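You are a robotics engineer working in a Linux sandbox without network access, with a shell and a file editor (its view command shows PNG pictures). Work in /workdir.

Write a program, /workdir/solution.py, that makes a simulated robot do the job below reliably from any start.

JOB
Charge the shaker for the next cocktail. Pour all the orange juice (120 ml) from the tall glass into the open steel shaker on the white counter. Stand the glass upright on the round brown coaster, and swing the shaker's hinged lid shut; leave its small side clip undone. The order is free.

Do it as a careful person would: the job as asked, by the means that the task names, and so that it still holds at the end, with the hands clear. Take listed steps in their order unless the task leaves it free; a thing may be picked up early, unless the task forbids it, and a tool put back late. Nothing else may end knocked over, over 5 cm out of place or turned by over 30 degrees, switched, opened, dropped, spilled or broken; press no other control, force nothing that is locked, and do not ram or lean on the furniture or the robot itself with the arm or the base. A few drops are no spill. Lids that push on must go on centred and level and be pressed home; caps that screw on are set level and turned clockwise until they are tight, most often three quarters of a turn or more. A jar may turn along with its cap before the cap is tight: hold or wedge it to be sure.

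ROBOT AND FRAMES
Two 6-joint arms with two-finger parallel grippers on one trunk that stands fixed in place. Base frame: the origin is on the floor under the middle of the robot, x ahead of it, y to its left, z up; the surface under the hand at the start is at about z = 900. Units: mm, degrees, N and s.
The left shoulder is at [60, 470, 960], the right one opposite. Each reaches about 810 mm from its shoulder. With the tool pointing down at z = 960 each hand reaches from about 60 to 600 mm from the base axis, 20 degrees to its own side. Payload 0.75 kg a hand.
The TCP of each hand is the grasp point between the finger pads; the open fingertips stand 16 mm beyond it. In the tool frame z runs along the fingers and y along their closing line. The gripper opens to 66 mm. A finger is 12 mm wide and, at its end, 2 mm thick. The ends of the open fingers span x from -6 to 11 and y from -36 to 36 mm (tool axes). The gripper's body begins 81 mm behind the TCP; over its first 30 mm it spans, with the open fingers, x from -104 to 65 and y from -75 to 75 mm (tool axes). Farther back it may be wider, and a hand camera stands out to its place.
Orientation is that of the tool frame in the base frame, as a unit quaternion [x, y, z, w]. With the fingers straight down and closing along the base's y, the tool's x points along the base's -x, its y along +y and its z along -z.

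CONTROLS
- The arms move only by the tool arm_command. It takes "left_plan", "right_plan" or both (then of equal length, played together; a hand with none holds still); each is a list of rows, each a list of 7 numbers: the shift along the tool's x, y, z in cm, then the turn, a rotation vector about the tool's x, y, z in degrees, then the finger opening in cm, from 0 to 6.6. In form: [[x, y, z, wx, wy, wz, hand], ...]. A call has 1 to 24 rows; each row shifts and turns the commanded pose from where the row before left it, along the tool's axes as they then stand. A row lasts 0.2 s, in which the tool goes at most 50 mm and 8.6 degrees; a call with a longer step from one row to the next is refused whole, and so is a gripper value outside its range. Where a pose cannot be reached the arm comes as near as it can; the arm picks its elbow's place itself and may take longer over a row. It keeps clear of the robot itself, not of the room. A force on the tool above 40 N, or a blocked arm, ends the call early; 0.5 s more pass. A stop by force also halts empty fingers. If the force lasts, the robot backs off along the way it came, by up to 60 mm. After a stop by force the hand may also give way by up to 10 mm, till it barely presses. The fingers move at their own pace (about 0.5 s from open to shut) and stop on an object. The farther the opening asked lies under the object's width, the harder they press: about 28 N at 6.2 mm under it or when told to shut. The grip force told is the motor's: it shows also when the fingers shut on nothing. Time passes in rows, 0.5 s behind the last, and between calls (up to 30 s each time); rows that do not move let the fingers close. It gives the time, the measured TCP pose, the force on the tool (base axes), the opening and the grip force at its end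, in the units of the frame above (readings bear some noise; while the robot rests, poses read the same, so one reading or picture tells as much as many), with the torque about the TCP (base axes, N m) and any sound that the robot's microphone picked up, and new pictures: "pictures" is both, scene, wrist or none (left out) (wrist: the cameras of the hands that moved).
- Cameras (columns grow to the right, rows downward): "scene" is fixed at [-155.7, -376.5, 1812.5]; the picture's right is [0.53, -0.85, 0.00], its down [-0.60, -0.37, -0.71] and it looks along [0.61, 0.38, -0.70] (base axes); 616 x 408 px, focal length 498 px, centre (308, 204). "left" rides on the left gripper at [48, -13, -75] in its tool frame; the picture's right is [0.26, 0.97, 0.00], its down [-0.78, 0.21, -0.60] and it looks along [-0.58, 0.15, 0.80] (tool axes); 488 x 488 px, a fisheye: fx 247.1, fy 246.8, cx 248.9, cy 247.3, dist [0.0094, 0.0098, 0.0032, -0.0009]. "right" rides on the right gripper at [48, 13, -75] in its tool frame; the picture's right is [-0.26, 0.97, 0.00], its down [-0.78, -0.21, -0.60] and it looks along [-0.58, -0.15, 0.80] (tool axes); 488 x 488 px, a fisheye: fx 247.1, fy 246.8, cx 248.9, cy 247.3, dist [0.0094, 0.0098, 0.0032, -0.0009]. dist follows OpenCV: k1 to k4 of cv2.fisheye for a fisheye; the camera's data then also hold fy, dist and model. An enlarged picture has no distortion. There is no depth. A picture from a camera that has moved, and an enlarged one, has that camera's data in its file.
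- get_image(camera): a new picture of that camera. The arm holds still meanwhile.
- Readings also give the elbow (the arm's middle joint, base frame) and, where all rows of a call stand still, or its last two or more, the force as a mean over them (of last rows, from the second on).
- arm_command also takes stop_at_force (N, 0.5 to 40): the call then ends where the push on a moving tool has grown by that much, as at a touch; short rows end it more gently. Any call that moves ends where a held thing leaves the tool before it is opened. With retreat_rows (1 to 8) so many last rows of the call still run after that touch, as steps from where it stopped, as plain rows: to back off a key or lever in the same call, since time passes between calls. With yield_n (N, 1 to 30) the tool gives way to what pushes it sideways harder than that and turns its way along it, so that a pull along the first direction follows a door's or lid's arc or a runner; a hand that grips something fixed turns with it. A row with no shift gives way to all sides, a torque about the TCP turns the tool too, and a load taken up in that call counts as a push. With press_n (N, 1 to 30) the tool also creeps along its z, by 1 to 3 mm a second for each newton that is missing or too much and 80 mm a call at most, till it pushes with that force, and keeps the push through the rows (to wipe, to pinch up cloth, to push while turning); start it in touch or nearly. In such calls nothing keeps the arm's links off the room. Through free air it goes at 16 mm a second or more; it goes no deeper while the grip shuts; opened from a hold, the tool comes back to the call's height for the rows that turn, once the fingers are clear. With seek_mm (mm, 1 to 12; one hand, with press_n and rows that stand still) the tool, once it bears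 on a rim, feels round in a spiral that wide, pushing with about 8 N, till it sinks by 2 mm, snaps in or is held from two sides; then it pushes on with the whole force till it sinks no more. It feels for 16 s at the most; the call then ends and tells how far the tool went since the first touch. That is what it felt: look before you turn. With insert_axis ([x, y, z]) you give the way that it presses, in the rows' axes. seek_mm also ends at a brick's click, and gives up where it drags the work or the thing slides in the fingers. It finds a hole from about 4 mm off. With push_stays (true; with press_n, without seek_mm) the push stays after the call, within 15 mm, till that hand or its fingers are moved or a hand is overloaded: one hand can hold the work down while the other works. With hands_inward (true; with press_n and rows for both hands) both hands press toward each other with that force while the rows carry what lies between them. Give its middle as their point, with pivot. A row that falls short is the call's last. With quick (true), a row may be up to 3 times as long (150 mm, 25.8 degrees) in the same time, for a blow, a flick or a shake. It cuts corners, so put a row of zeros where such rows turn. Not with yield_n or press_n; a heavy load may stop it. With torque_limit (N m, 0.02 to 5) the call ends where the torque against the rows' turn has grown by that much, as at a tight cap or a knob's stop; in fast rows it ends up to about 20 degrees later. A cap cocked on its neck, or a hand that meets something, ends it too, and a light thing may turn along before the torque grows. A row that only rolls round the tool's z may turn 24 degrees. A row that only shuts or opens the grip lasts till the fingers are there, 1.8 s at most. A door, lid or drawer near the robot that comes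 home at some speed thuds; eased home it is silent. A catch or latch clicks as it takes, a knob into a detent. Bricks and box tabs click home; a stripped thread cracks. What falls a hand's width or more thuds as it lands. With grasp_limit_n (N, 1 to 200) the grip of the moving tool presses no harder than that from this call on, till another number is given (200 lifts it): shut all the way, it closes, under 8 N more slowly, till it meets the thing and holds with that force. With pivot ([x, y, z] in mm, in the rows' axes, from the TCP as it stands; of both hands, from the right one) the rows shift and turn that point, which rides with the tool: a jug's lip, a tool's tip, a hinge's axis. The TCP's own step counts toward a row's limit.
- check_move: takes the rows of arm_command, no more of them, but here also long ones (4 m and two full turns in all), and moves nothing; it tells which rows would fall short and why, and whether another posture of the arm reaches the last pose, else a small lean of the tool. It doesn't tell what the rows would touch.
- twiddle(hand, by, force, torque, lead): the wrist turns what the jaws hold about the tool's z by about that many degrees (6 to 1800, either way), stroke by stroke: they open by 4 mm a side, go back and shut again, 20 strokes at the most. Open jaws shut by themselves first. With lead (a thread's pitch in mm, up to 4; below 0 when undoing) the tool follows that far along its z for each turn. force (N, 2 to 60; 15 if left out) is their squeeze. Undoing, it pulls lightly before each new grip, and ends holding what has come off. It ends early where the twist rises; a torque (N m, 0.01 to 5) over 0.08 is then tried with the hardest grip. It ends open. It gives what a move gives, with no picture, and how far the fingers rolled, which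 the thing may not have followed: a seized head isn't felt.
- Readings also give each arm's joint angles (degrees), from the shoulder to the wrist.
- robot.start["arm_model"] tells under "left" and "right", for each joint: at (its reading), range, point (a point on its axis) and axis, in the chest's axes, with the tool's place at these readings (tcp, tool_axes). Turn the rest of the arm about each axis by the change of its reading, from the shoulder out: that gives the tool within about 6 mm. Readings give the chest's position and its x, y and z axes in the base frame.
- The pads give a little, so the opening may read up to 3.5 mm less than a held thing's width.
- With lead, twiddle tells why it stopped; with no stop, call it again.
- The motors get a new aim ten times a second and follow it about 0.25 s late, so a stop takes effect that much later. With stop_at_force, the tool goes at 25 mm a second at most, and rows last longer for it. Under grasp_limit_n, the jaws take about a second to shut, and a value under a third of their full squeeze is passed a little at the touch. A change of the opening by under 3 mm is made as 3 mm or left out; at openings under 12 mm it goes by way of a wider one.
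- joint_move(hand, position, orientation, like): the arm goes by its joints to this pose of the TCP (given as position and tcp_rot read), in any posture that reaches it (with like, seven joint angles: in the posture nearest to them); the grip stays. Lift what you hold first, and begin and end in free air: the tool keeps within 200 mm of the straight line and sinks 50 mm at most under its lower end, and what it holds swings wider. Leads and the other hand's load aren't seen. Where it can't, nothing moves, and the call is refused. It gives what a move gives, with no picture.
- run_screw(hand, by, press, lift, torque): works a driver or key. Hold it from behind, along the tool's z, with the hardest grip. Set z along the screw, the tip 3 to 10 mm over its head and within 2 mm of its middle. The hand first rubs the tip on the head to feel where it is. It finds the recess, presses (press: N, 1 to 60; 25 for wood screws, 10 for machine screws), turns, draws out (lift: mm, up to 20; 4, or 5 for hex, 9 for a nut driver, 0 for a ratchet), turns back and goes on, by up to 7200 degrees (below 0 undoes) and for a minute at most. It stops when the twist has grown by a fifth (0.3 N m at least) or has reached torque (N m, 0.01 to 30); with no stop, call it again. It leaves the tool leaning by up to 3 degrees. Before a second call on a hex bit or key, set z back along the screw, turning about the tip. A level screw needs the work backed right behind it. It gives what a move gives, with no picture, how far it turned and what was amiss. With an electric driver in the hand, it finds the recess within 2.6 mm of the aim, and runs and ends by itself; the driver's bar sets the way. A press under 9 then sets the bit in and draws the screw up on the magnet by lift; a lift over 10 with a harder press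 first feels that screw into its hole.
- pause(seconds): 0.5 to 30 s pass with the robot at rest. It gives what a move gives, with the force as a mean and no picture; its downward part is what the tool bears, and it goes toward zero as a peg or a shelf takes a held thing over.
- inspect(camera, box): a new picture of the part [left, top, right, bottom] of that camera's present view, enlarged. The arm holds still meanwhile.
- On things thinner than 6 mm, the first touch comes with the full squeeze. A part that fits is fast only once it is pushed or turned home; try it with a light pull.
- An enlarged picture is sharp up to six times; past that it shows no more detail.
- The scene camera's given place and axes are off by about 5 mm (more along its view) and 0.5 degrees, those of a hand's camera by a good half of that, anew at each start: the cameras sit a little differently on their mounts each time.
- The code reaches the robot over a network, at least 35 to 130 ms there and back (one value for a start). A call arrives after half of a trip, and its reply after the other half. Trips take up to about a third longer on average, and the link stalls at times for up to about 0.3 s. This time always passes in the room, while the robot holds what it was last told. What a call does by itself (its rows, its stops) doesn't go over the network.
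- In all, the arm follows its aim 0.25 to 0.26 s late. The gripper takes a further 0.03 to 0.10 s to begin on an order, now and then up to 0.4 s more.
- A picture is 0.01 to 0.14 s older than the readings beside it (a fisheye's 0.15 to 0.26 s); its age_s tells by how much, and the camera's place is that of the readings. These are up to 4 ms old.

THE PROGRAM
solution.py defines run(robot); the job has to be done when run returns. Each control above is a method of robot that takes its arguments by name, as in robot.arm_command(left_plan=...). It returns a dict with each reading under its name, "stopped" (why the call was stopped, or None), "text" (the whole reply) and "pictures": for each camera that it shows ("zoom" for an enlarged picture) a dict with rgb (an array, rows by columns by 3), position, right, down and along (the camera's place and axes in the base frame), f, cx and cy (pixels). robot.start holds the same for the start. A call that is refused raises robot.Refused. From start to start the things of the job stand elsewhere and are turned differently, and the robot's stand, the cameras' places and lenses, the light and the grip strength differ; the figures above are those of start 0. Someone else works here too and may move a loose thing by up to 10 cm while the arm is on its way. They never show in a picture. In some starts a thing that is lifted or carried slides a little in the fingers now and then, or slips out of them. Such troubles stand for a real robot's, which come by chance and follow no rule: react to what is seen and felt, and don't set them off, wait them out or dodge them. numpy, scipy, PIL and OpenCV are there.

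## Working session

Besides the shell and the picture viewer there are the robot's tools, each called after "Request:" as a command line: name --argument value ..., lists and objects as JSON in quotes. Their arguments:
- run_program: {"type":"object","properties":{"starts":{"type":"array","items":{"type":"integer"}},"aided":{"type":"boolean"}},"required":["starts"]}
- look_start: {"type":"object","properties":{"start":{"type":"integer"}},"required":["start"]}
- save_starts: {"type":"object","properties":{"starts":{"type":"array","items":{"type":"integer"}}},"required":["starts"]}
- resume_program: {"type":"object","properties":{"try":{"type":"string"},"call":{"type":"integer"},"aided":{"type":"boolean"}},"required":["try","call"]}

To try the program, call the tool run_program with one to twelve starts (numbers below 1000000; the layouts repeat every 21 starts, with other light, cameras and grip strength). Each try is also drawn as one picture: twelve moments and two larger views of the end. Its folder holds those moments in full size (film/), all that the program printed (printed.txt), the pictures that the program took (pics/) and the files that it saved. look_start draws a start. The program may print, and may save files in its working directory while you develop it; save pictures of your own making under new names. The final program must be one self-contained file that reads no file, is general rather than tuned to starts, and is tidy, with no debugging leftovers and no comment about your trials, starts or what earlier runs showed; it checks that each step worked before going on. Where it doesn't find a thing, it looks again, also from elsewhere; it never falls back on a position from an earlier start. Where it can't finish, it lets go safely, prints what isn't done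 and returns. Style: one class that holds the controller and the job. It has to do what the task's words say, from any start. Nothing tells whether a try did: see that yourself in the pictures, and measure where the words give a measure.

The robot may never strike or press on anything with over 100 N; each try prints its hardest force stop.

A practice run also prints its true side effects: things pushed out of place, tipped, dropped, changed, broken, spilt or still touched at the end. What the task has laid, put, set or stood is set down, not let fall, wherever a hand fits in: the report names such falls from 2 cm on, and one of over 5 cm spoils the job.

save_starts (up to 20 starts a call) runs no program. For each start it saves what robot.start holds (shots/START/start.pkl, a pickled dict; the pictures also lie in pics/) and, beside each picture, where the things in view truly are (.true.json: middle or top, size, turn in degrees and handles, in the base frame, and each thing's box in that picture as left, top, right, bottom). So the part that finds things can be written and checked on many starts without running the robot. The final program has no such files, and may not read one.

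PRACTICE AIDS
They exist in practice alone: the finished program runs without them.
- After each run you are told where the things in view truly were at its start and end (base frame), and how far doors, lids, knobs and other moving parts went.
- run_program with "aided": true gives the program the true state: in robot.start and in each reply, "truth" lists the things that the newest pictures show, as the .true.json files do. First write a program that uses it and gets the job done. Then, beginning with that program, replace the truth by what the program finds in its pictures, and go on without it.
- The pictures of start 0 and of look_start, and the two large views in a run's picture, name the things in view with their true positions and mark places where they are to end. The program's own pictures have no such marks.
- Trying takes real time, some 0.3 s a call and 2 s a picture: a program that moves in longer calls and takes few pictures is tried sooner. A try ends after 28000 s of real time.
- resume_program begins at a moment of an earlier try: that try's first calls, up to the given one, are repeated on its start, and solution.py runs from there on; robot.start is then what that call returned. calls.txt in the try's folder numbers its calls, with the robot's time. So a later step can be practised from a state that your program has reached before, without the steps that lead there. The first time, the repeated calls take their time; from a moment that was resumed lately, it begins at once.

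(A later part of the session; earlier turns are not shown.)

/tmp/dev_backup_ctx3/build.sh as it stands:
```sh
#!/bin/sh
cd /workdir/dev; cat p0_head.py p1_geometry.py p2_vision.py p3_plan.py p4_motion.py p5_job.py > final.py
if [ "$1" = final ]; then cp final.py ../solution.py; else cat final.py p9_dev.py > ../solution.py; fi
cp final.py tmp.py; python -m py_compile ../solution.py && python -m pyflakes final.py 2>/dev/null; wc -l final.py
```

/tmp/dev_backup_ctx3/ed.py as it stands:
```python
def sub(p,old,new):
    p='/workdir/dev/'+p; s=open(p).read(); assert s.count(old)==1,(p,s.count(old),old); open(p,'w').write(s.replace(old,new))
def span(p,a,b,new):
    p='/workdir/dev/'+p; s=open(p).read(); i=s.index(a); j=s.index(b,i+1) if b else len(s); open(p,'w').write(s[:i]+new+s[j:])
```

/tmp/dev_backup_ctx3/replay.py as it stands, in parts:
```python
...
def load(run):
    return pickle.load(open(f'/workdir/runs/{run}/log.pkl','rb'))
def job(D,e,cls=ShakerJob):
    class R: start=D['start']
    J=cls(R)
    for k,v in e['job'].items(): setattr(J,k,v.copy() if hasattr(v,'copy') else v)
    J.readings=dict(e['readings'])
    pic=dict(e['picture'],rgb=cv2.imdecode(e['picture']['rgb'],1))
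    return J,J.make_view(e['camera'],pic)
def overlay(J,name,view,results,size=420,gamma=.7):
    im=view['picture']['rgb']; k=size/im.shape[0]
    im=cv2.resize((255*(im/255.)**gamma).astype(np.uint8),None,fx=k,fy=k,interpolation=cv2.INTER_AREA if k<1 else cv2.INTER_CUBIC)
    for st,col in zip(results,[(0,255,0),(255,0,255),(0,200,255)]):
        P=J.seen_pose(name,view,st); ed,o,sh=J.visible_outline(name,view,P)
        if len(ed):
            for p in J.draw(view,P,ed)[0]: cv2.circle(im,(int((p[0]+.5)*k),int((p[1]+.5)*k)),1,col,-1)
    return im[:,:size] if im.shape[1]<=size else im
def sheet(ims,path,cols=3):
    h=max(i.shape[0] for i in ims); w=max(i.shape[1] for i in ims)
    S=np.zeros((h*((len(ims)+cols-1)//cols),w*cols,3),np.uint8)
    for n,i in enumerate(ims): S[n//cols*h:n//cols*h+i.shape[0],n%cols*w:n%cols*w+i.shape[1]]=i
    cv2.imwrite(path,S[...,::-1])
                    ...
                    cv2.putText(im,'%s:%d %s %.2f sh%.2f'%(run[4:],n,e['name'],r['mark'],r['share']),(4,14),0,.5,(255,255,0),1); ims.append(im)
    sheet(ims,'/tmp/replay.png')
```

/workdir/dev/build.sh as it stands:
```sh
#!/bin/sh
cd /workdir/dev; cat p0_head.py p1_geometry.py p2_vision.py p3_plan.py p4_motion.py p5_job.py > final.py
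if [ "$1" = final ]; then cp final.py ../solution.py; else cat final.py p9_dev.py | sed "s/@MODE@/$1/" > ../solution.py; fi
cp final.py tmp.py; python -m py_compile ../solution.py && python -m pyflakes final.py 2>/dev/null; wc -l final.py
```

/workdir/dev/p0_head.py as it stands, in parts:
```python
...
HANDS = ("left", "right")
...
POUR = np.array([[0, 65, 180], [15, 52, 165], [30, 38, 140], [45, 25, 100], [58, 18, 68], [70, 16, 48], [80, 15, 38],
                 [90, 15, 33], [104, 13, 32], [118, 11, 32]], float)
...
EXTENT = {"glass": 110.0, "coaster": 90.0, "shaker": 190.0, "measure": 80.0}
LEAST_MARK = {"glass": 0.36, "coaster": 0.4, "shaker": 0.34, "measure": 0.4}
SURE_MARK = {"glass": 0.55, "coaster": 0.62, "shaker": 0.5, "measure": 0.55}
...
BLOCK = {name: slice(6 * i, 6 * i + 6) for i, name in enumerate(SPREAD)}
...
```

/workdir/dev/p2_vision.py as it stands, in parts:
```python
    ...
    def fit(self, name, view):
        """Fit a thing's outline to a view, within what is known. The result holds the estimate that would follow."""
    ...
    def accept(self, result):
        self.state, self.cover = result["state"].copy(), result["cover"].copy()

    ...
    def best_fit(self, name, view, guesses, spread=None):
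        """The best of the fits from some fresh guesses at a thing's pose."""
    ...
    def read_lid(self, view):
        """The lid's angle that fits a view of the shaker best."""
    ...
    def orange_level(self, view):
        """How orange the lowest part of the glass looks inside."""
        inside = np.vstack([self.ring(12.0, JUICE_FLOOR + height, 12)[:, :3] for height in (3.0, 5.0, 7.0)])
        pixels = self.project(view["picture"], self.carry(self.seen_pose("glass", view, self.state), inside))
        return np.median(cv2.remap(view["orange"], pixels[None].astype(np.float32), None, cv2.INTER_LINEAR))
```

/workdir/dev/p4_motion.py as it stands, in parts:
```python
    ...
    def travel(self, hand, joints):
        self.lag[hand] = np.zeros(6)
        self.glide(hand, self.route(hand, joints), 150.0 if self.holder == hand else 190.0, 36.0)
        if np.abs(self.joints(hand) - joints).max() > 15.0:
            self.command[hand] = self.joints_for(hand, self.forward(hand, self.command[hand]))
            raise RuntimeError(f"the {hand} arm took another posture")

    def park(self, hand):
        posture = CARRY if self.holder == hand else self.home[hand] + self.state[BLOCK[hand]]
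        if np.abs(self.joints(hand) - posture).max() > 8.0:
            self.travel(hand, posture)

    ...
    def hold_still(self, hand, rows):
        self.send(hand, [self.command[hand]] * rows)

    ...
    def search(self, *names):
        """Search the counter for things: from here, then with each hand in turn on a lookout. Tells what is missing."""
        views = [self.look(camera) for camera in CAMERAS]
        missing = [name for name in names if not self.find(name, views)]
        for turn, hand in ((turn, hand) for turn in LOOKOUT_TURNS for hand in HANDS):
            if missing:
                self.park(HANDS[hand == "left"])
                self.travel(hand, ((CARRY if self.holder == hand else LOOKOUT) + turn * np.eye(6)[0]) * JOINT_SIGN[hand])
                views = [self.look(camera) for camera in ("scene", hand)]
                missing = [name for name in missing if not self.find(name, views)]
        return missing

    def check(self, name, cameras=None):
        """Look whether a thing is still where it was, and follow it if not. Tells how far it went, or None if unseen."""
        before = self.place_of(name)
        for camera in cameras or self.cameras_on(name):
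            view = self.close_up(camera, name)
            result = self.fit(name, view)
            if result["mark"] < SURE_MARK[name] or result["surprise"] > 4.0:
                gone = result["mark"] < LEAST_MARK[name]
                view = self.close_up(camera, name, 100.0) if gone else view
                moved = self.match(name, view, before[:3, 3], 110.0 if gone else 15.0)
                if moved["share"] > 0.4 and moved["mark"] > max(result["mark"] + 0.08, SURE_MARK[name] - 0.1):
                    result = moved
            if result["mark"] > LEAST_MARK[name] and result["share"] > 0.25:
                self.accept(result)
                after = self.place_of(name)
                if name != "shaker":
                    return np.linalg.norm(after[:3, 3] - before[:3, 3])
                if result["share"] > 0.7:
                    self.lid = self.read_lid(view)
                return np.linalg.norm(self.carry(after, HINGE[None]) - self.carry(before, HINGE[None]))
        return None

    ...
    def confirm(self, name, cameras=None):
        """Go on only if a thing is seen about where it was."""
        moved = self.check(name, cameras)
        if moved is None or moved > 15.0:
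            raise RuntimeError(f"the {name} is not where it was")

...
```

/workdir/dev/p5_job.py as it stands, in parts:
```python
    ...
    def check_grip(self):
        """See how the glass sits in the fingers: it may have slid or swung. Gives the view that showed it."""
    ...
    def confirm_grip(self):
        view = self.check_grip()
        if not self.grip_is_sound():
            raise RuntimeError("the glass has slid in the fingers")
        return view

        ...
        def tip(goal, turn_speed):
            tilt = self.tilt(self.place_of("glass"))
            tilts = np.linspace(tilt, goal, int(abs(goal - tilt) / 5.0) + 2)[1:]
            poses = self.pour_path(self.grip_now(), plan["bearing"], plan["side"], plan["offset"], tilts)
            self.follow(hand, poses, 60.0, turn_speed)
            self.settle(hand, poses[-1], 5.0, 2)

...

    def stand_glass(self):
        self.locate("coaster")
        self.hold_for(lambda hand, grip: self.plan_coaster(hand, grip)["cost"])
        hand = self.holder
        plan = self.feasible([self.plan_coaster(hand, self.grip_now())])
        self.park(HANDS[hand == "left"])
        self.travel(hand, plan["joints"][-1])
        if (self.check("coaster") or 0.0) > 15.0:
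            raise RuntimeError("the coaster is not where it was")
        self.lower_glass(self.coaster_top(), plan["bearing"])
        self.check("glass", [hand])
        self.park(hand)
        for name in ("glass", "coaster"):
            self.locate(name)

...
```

```bash
cd /workdir/dev; cat > t_refit.py <<'E'
from replay import *
import glob,time,collections
M=collections.defaultdict(list); t0=time.time(); lid=[]
for f in sorted(glob.glob(f'/workdir/runs/{sys.argv[1]}/log.pkl')):
    run=f.split('/')[-2]; D=load(run)
    for e in D['log']:
        if e['name']=='fingers' or e['what']!='fit': continue
        J,v=job(D,e); r=J.fit(e['name'],v)
        key=(e['name'],'scene' if e['camera']=='scene' else 'wrist',('held' if J.holder else 'free')+('full' if J.juice else 'empty') if e['name']=='glass' else '')
        M[key].append(r['mark'])
        if e['name']=='shaker' and r['mark']>.3:
            J.accept(r); a=J.read_lid(v); t=e['truth']['lid']['now']
            lid.append(a-t)
            if abs(a-t)>3: print(run,e['n'],e['camera'],'lid',a,t,'m %.2f sh %.2f'%(r['mark'],r['share']))
        if e['name']=='glass' and J.holder and e['camera']!='scene' and r['mark']>.3:
            J.accept(r); M['orange',J.juice].append(J.orange_level(v))
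for k,v in sorted(M.items(),key=str): print(k,len(v),np.round(np.percentile(v,[0,5,25,50,100]),2))
print(np.round(lid,0)); print(time.time()-t0)
E
python t_refit.py '01*'
```

```text
011_start5 72 left lid 95.0 100.1 m 0.60 sh 0.40
011_start9 58 left lid 85.0 95.0 m 0.76 sh 0.79
('coaster', 'scene', '') 30 [-0.01 -0.    0.87  0.9   0.94]
('glass', 'scene', 'freeempty') 7 [0.   0.22 0.76 0.79 0.87]
('glass', 'scene', 'heldempty') 1 [0.75 0.75 0.75 0.75 0.75]
('glass', 'wrist', 'freeempty') 9 [0.32 0.38 0.49 0.65 0.7 ]
('glass', 'wrist', 'freefull') 57 [0.61 0.63 0.7  0.76 0.89]
('glass', 'wrist', 'heldempty') 17 [0.51 0.53 0.6  0.63 0.73]
('glass', 'wrist', 'heldfull') 30 [0.08 0.29 0.62 0.65 0.87]
('orange', False) 17 [-0.03 -0.03 -0.03 -0.03  0.  ]
('orange', True) 28 [0.   0.32 0.53 0.58 1.15]
('shaker', 'scene', '') 63 [-0.02  0.51  0.69  0.73  0.82]
('shaker', 'wrist', '') 6 [0.6  0.6  0.61 0.67 0.81]
[  0.   0.   0.   0.   0.   0.   0.   0.   0.   2.   0.   0.   0.   0.
   0.   0.   0.   0.   0.   0.   0.   0.   0.   0.   0.   0.   0.   0.
   0.   0.   0.   0.   0.   0.   0.   0.   0.   0.   0.   0.   0.   0.
   0.   0.  -0.  -5.   0.   0.   0.   0.   0.   0.   0.   0.   0.   0.
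   0.   0.   0.   1.   1.   0.   0.   0.   0. -10.   0.]
31.573044061660767
```

```bash
cd /workdir/dev; cat > t_low.py <<'E'
from replay import *
import glob
ims=[]
for f in sorted(glob.glob(f'/workdir/runs/{sys.argv[1]}/log.pkl')):
    run=f.split('/')[-2]; D=load(run)
    for e in D['log']:
        if e['name']!=sys.argv[2] or e['what']!='fit': continue
        J,v=job(D,e); r=J.fit(e['name'],v)
        if r['mark']<float(sys.argv[3]) and len(ims)<12:
            im=overlay(J,e['name'],v,[r['state']],330).copy(); cv2.putText(im,'%s:%d %.2f sh%.2f'%(run[4:],e['n'],r['mark'],r['share']),(4,14),0,.5,(255,255,0),1); ims.append(im[:,:330] if e['camera']!='scene' else im[:,80:410])
sheet(ims,'/tmp/replay.png',4)
E
python t_low.py '01*' glass 0.56
```

```text
(no output)
```

View /tmp/replay.png

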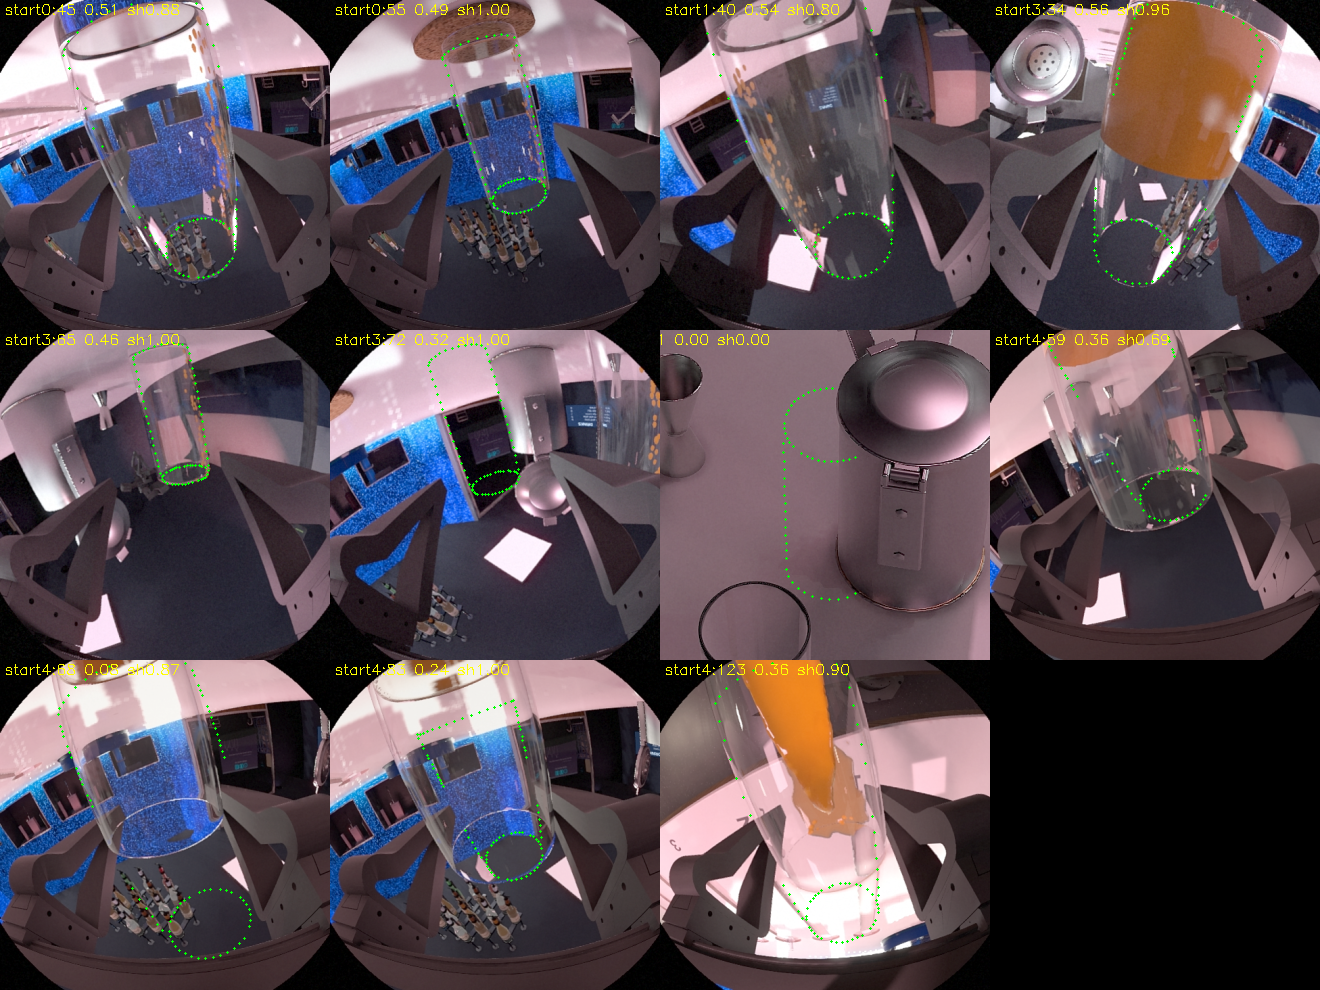

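```bash
cd /workdir/dev; cat > e3.py <<'E'
from ed import *
sub('p0_head.py','LEAST_MARK = {"glass": 0.36','LEAST_MARK = {"glass": 0.39')
sub('p4_motion.py','if result["share"] > 0.7:','if camera == "scene" and result["share"] > 0.7:')
span('p5_job.py','        self.park(HANDS[hand == "left"])\n        self.travel(hand, plan["joints"][0])\n        self.confirm("shaker")\n        full','    def stand_glass','''        self.park(HANDS[hand == "left"])
        self.travel(hand, plan["joints"][0])
        self.confirm("shaker")
        full = self.orange_level(self.confirm_grip())
        for _ in range(2):
            try:
                tip(20.0, 25.0)
                tip(42.0, 25.0)
                if (self.check("shaker") or 0.0) > 15.0:
                    raise RuntimeError("the shaker is not where it was")
                for goal, turn_speed in ((56.0, 20.0), (78.0, 8.0), (96.0, 7.0), (POUR[-1, 0], 12.0)):
                    tip(goal, turn_speed)
                self.hold_still(hand, 15)
                self.juice = False
            finally:
                if self.holder:
                    tip(0.0, 30.0)
            if self.orange_level(self.check_grip()) < 0.6 * full:
                break

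''')
E
python e3.py; ./build.sh; cat > t_slid.py <<'E'
from replay import *
D=load('011_start4'); ims=[]
for e in D['log']:
    if e['n'] in (59,68,83,21,20,30):
      if e['name']=='glass':
        J,v=job(D,e); sp=[6.0, 1.5, 8.0, 1.5, 5.0, 0.1]
        r0=J.fit('glass',v); r=J.best_fit('glass',v,np.outer([-15.0, -30.0, -45.0, -60.0, -75.0], np.eye(6)[2]),sp)
        print(e['n'],'%.2f'%r0['mark'],'%.2f %.2f'%(r['mark'],r['share']),r['state'][BLOCK['glass']].round(1))
E
python t_slid.py
```

```text
1236 final.py
20 0.76 0.75 0.99 [-1.7  0.5 -0.7  0.2  0.4 -0. ]
30 0.77 0.77 0.99 [ 0.3 -0.   0.1  0.2 -0.2 -0. ]
59 0.36 0.76 0.39 [  0.5   0.6 -73.1   0.3   1.7  -0. ]
68 0.08 0.86 0.35 [  4.2   0.5 -77.7   0.2  -1.6   0. ]
83 0.24 0.78 0.43 [-11.2   0.2 -65.2   0.1   4.4  -0. ]
```

Request:
run_program --starts '[1,3,4,8,10]' --aided true

```text
start 1: the program ran to its end; ended at 113 s after 76 calls; force stops 0; side effects: none; picture: runs/012_start1/film.png
truly, at the start (base frame, mm): tall glass middle [375.0, 77.0, 975.0], turned 72.0 degrees; left steel shaker middle [501.0, 122.0, 982.0], turned -164.0 degrees; coaster middle [558.0, -136.0, 903.0], turned -168.0 degrees; left steel shaker lid middle [516.0, 67.0, 1115.0], turned to 95.0 degrees (shut 0.0, open 105.0); spirit measure middle [450.0, 400.0, 944.0], turned -90.0 degrees; left steel shaker clip middle [438.0, 171.0, 1039.0], turned to 50.0 degrees (shut 0.0, open 50.0)
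truly, at the end (base frame, mm): tall glass middle [563.0, -139.0, 981.0], turned 46.0 degrees; left steel shaker middle [501.0, 122.0, 982.0], turned -164.0 degrees; coaster middle [559.0, -136.0, 903.0], turned -168.0 degrees; left steel shaker lid middle [499.0, 127.0, 1058.0], turned to -0.0 degrees (shut 0.0, open 105.0); left steel shaker clip middle [438.0, 171.0, 1039.0], turned to 50.0 degrees (shut 0.0, open 50.0)
truly, parts that move: left steel shaker lid turns from 0 (shut) to 105 (open) degrees: 95 at the start, -0 to 95 on the way, -0 at the end; left steel shaker clip turns from 0 (shut) to 50 (open) degrees: 50 at the start, 50 to 50 on the way, 50 at the end

start 3: the program ran to its end; ended at 174 s after 108 calls; force stops 0; side effects: none; picture: runs/012_start3/film.png
truly, at the start (base frame, mm): tall glass middle [357.0, -114.0, 975.0], turned 1.0 degrees; left steel shaker middle [516.0, 50.0, 982.0], turned 145.0 degrees; coaster middle [581.0, -225.0, 903.0], turned 54.0 degrees; left steel shaker lid middle [483.0, 5.0, 1115.0], turned to 95.0 degrees (shut 0.0, open 105.0); spirit measure middle [404.0, 200.0, 944.0], turned -90.0 degrees; left steel shaker clip middle [515.0, 130.0, 1039.0], turned to 50.0 degrees (shut 0.0, open 50.0)
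truly, at the end (base frame, mm): tall glass middle [577.0, -214.0, 981.0], turned -79.0 degrees; left steel shaker middle [516.0, 50.0, 982.0], turned 145.0 degrees; coaster middle [581.0, -225.0, 903.0], turned 54.0 degrees; left steel shaker lid middle [519.0, 55.0, 1058.0], turned to -0.0 degrees (shut 0.0, open 105.0); spirit measure middle [404.0, 200.0, 944.0], turned -90.0 degrees; left steel shaker clip middle [515.0, 130.0, 1039.0], turned to 50.0 degrees (shut 0.0, open 50.0)
truly, parts that move: left steel shaker lid turns from 0 (shut) to 105 (open) degrees: 95 at the start, -0 to 95 on the way, -0 at the end; left steel shaker clip turns from 0 (shut) to 50 (open) degrees: 50 at the start, 50 to 50 on the way, 50 at the end

start 4: the program ran to its end; ended at 211 s after 145 calls; force stops 0; side effects: none; picture: runs/012_start4/film.png
truly, at the start (base frame, mm): tall glass middle [474.0, -72.0, 975.0], turned -108.0 degrees; left steel shaker middle [598.0, 224.0, 982.0], turned -93.0 degrees; coaster middle [613.0, -137.0, 903.0], turned -170.0 degrees; left steel shaker lid middle [654.0, 221.0, 1115.0], turned to 95.0 degrees (shut 0.0, open 105.0); spirit measure middle [500.0, 347.0, 944.0], turned -90.0 degrees; left steel shaker clip middle [531.0, 181.0, 1039.0], turned to 50.0 degrees (shut 0.0, open 50.0)
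truly, at the end (base frame, mm): tall glass middle [622.0, -128.0, 981.0], turned 152.0 degrees; left steel shaker middle [599.0, 223.0, 982.0], turned -94.0 degrees; coaster middle [612.0, -140.0, 903.0], turned -167.0 degrees; left steel shaker lid middle [593.0, 223.0, 1058.0], turned to -0.0 degrees (shut 0.0, open 105.0); spirit measure middle [500.0, 347.0, 944.0], turned -90.0 degrees; left steel shaker clip middle [531.0, 182.0, 1039.0], turned to 50.0 degrees (shut 0.0, open 50.0)
truly, parts that move: left steel shaker lid turns from 0 (shut) to 105 (open) degrees: 95 at the start, -0 to 95 on the way, -0 at the end; left steel shaker clip turns from 0 (shut) to 50 (open) degrees: 50 at the start, 50 to 50 on the way, 50 at the end

start 8: the program ran to its end; ended at 163 s after 115 calls; force stops 0; side effects: none; picture: runs/012_start8/film.png
truly, at the start (base frame, mm): tall glass middle [317.0, -151.0, 975.0], turned 26.0 degrees; left steel shaker middle [431.0, 165.0, 982.0], turned -81.0 degrees; coaster middle [630.0, -286.0, 903.0], turned -1.0 degrees; left steel shaker lid middle [486.0, 174.0, 1115.0], turned to 95.0 degrees (shut 0.0, open 105.0); spirit measure middle [450.0, 282.0, 944.0], turned -90.0 degrees; left steel shaker clip middle [374.0, 109.0, 1039.0], turned to 50.0 degrees (shut 0.0, open 50.0)
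truly, at the end (base frame, mm): tall glass middle [630.0, -270.0, 981.0], turned -78.0 degrees; left steel shaker middle [431.0, 165.0, 982.0], turned -81.0 degrees; coaster middle [630.0, -286.0, 903.0], turned -1.0 degrees; left steel shaker lid middle [425.0, 164.0, 1058.0], turned to -0.0 degrees (shut 0.0, open 105.0); spirit measure middle [450.0, 282.0, 944.0], turned -90.0 degrees; left steel shaker clip middle [374.0, 109.0, 1039.0], turned to 50.0 degrees (shut 0.0, open 50.0)
truly, parts that move: left steel shaker lid turns from 0 (shut) to 105 (open) degrees: 95 at the start, -0 to 95 on the way, -0 at the end; left steel shaker clip turns from 0 (shut) to 50 (open) degrees: 50 at the start, 50 to 50 on the way, 50 at the end

start 10: the program ran to its end; ended at 124 s after 85 calls; force stops 0; side effects: none; picture: runs/012_start10/film.png
truly, at the start (base frame, mm): tall glass middle [587.0, -73.0, 975.0], turned -159.0 degrees; left steel shaker middle [532.0, 97.0, 982.0], turned -76.0 degrees; coaster middle [421.0, -149.0, 903.0], turned -98.0 degrees; left steel shaker lid middle [587.0, 111.0, 1115.0], turned to 95.0 degrees (shut 0.0, open 105.0); spirit measure middle [450.0, 325.0, 944.0], turned -90.0 degrees
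truly, at the end (base frame, mm): tall glass middle [421.0, -151.0, 981.0], turned -167.0 degrees; left steel shaker middle [532.0, 97.0, 982.0], turned -76.0 degrees; coaster middle [422.0, -149.0, 903.0], turned -98.0 degrees; left steel shaker lid middle [527.0, 96.0, 1058.0], turned to -0.0 degrees (shut 0.0, open 105.0)
truly, parts that move: left steel shaker lid turns from 0 (shut) to 105 (open) degrees: 95 at the start, -0 to 95 on the way, -0 at the end; left steel shaker clip turns from 0 (shut) to 50 (open) degrees: 50 at the start, 50 to 50 on the way, 50 at the end
```

```bash
cd /workdir
cat runs/012_start4/dev.txt | cut -c1-150 | grep -v "fit glass \(left\|right\) m 0.[6-9]"
```

```text
[0 0s] survey
[0 0s]   fit fingers left m 0.98 sh 1.00 su 1.1 
[0 0s]   fit fingers right m 0.97 sh 1.00 su 2.1 
[0 0s] search glass shaker coaster measure
[4 0s]   match glass scene 40.0 m 0.91 sh 1.00 err [ 4 12  0] tilt 0/0
[5 0s]   match shaker scene 40.0 m 0.30 sh 1.00 err [-341 -405    0] yaw 0
[6 0s]   match shaker scene 40.0 m 0.73 sh 1.00 err [ 5 17  0] yaw 1
[7 0s]   match coaster scene 40.0 m 0.93 sh 1.00 err [ 6 16  0]
[8 0s]   match measure scene 40.0 m 0.70 sh 1.00 err [ 5 17  0]
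[8 0s] pour_juice
[9 0s]   fit shaker scene m 0.73 sh 1.00 su 0.3 err [ 3 16  0] yaw 1
[9 0s]   lid read 95.0 true 95.0
[10 0s]   fit coaster scene m 0.93 sh 1.00 su 0.9 err [ 4 14 -1]
[11 0s]   fit glass scene m 0.91 sh 1.00 su 0.5 err [ 3 13  0] tilt 0/0
[11 0s]  plan {'cost': 1, 'hand': 'left', 'gap': 32, 'bearing': -70}  [-39  20 106  58 -37 -45] [-45  32  76  79 -25 -72]
[11 0s] take_glass
[12 15s]  travel left [-39  20 106  58 -37 -45] off [ 0.2 -0.4 -0.2  0.5  0.1  0.3]
[26 28s]   fit shaker scene m 0.73 sh 1.00 su 0.3 err [ 9 13  0] yaw 1
[26 28s]   lid read 95.0 true 95.0
[26 28s]  plan {'cost': 4, 'hand': 'left', 'gap': 21, 'bearing': 9, 'side': -78, 'offset': 0}  [-28   2  99  84  36 -92] [-39  23  76  88  76  21]
[27 34s]  travel left [-28   2  99  84  36 -92] off [ 0.1 -0.4 -0.5 -0.6 -0.1  0.4]
[28 34s]   fit shaker scene m 0.72 sh 1.00 su 0.2 err [ 8 13  0] yaw 1
[28 34s]   lid read 95.0 true 95.0
[29 34s]   orange 0.92
[33 39s]   fit shaker scene m 0.71 sh 1.00 su 0.2 err [ 8 13  0] yaw 1
[33 39s]   lid read 95.0 true 95.0
[40 60s]   orange 0.00
[40 60s] stand_glass
[41 60s]   fit coaster scene m 0.93 sh 1.00 su 0.6 err [ 8 10 -1]
[41 60s] put_down right
[42 60s]   fit shaker scene m 0.72 sh 1.00 su 0.2 err [ 9 13  0] yaw 1
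[42 60s]   lid read 95.0 true 95.0
[43 60s]   fit coaster scene m 0.93 sh 1.00 su 0.5 err [ 8 10 -1]
[43 60s]  plan {'cost': 2, 'hand': 'left', 'gap': 39, 'bearing': -70}  [-41  25  95  62 -32 -51] [-45  33  73  84 -24 -78]
[44 66s]  travel left [-45  33  73  84 -24 -78] off [ 0.2 -0.7  0.2  0.9  0.   0. ]
[44 66s] lower_glass
[54 78s] TRUTH moved glass [475.0, -71.0, 976.0] [474.0, -67.0, 975.0] yaw -108.0 -108.0 tilt 0
[56 81s]   fit glass left m 0.59 sh 1.00 su 1.4 err [12  2  1] tilt 2/0
[56 81s]  plan {'cost': 14, 'hand': 'right', 'gap': 13, 'bearing': 110}  [ 13  46  63 -97 -94  70] [ 24  43  61 -94 -84  76]
[56 81s] take_glass
[57 86s]  travel left [ -1 -19  92   3 107   1] off [ 0.1 -0.5  0.  -0.1 -0.3  0.3]
[59 95s]  travel right [ 13  46  63 -97 -94  70] off [ 0.  -0.5  0.  -0.6  0.1  0. ]
[61 96s]   fit glass right m 0.47 sh 1.00 su 2.8 err [11  4  0] tilt 1/0
[61 96s]   match glass right 15.0 m 0.51 sh 1.00 err [-4 22  0] tilt 0/0
[64 99s]   fit glass right m 0.43 sh 1.00 su 1.6 err [11  3  1] tilt 1/0
[64 99s]   match glass right 15.0 m 0.61 sh 0.97 err [12 -4  0] tilt 0/0
[69 103s]   fit glass right m 0.52 sh 0.96 su 0.6 err [13 -6  0] tilt 0/0
[69 103s]   match glass right 15.0 m 0.51 sh 0.92 err [12 -5  1] tilt 0/0
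[73 109s]  plan {'cost': 1, 'hand': 'right', 'gap': 34, 'bearing': 14}  [ 43  23 101  51 -38 -40] [ 39  30  81  64 -28 -57]
[75 118s]  travel right [ 39  30  81  64 -28 -57] off [ 0.  -0.4 -0.3  0.1 -0.2 -0.3]
[76 118s]   fit coaster scene m 0.93 sh 0.50 su 0.3 err [ 8 12 -1]
[76 118s] lower_glass
[88 131s] TRUTH moved glass [610.0, -111.0, 986.0] [608.0, -108.0, 981.0] yaw 149.0 149.0 tilt 0
[89 134s] TRUTH moved glass [608.0, -108.0, 981.0] [601.0, -112.0, 981.0] yaw 149.0 162.0 tilt 0
[89 134s] TRUTH moved coaster [613.0, -137.0, 903.0] [611.0, -139.0, 903.0] yaw -170.0 -168.0 tilt 0
[91 139s]  travel right [ -2 -19  91   4 107   1] off [ 0.  -0.2  0.3  0.  -0.2  0.1]
[92 139s]   fit glass scene m 0.66 sh 1.00 su 6.9 err [14  5  2] tilt 2/0
[92 139s]   match glass scene 15.0 m 0.73 sh 1.00 err [ 8 14 -6] tilt 0/0
[93 139s]   fit coaster scene m 0.37 sh 0.72 su 0.4 err [18 12 -1]
[94 139s]   match coaster scene 110.0 m 0.93 sh 0.67 err [16 10  0]
[94 139s] stand_glass
[95 139s]   fit coaster scene m 0.93 sh 0.72 su 0.9 err [16 10  0]
[96 139s]   fit glass scene m 0.68 sh 1.00 su 0.8 err [14  5  2] tilt 2/0
[96 139s]  plan {'cost': 1, 'hand': 'right', 'gap': 29, 'bearing': 21}  [ 43  18 113  34 -41 -25] [ 38  29  85  43 -25 -39]
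[96 139s] take_glass
[97 145s]  travel right [ 43  18 113  34 -41 -25] off [-0.1 -0.5 -0.4  0.1  0.2 -0.6]
[104 151s]   fit glass right m 0.57 sh 1.00 su 1.0 err [14  5  2] tilt 2/0
[106 152s]   fit glass right m 0.52 sh 0.97 su 0.8 err [14  5  2] tilt 2/0
[106 152s]   match glass right 15.0 m 0.63 sh 0.86 err [ 6  0 -6] tilt 0/0
[110 158s]  plan {'cost': 1, 'hand': 'right', 'gap': 33, 'bearing': 13}  [ 42  23 101  52 -38 -41] [ 38  30  81  66 -27 -59]
[111 160s]  travel right [ 38  30  81  66 -27 -59] off [ 0.  -1.3  0.   0.3 -0.  -0.6]
[112 160s]   fit coaster scene m 0.80 sh 0.50 su 1.2 err [15 10  0]
[112 160s] lower_glass
[125 180s]  travel right [ -1 -19  92   3 108   2] off [ 0.4  0.1  0.  -0.3 -0.2  0.2]
[126 180s]   fit glass scene m 0.72 sh 1.00 su 2.6 err [13  4  4] tilt 1/0
[127 180s]   fit coaster scene m 0.80 sh 0.77 su 2.0 err [14  8  0]
[127 180s] shut_lid
[128 180s]   fit shaker scene m 0.72 sh 1.00 su 0.2 err [17 11  1] yaw 1
[128 180s]   lid read 95.0 true 95.0
[128 180s]  plan {'cost': 25, 'hand': 'left', 'gap': 16, 'bearing': -63, 'pitch': -5} [-28 -25  34] [  1  45  48  83 -64 -84] [  -7   21   72  132  -6
[131 190s]  travel left [  1  45  48  83 -64 -84] off [ 0.1  0.  -1.2  0.7 -0.2 -0.7]
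[132 190s]   fit shaker scene m 0.70 sh 1.00 su 0.2 err [17 11  1] yaw 1
[132 190s]   lid read 95.0 true 95.0
[134 191s]   fit shaker left m 0.71 sh 0.30 su 2.3 err [13 11  1] yaw 1
[135 193s] TRUTH lid 95.0 90.6
[136 197s] TRUTH lid 90.6 10.0
[137 199s] TRUTH lid 10.0 -0.0
[137 199s] TEXT heard: click
[140 209s]  travel left [ -1 -19  92   2 108   1] off [ 0.2  0.3 -0.5  0.  -0.1  0.3]
[142 210s]   fit shaker scene m 0.64 sh 1.00 su 0.8 err [12 12  1] yaw 2
[142 210s]   lid read 0.0 true -0.0
[142 210s] clear_away
[143 210s]   fit glass scene m 0.71 sh 1.00 su 0.6 err [11  4  4] tilt 0/0
[144 210s]   fit coaster scene m 0.87 sh 0.77 su 1.7 err [12  8  0]
[145 210s]   fit shaker scene m 0.64 sh 1.00 su 0.7 err [12 12  1] yaw 2
[145 210s]   lid read 0.0 true -0.0
[145 210s] cpu 19
```

View /workdir/runs/012_start4/film.png

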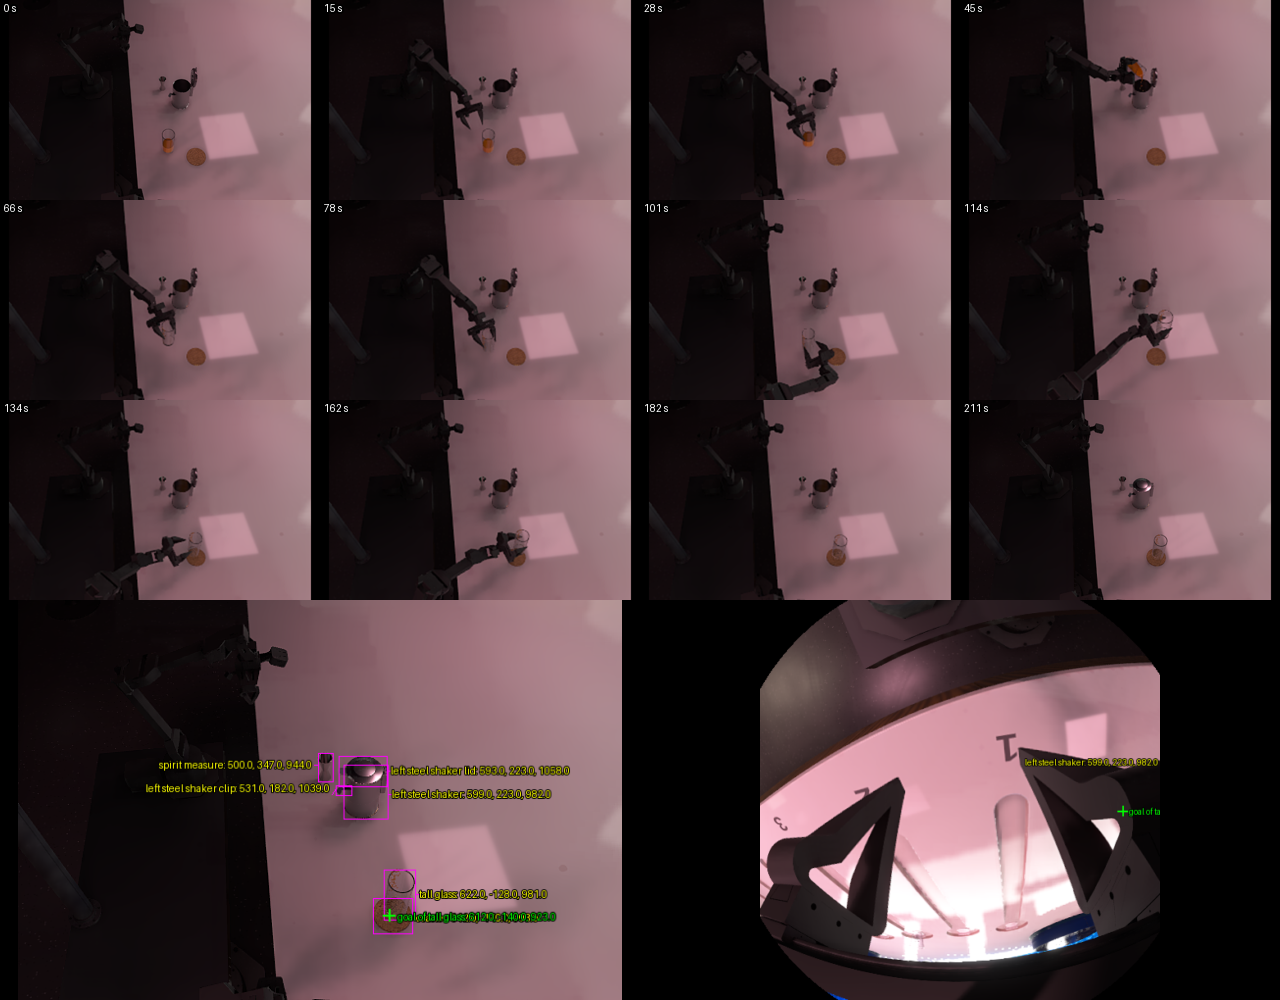

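```bash
cd /workdir; ls dev runs; wc -l dev/p*.py
```

```text
dev:
build.sh
calls.py
core_motion.py
core_vision.py
e1.py
e2.py
e3.py
ed.py
final.py
fitmodel.py
fric.pkl
id_0_left.pkl
id_0_right.pkl
id_13_left.pkl
id_13_right.pkl
id_21_left.pkl
id_21_right.pkl
ident.py
ident2.py
kin.py
mean_left.pkl
mean_right.pkl
mont.py
p0_head.py
p1_geometry.py
p2_vision.py
p3_plan.py
p4_motion.py
p5_job.py
p9_dev.py
replay.py
sag.npy
stub.py
summ.py
t_fing.py
t_fric.py
t_fric2.py
t_fric3.py
t_fric4.py
t_hand.py
t_lid.py
t_lid2.py
t_low.py
t_plan.py
t_plan2.py
t_q2.py
t_refit.py
t_sag.py
t_search.py
t_slid.py
t_slide.py
test1.py
tmp.py
vis.py

runs:
003_start7
004_start14
004_start7
005_start0
006_start1
006_start11
006_start13
006_start17
006_start2
006_start3
006_start4
006_start5
007_start0
007_start13
007_start21
008_start0
008_start13
008_start21
009_start0
010_start0
010_start2
010_start7
011_start1
011_start10
011_start3
011_start4
011_start5
011_start6
011_start8
011_start9
012_start1
012_start10
012_start3
012_start4
012_start8
  113 dev/p0_head.py
  113 dev/p1_geometry.py
  337 dev/p2_vision.py
  197 dev/p3_plan.py
  216 dev/p4_motion.py
  260 dev/p5_job.py
   77 dev/p9_dev.py
 1313 total
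```

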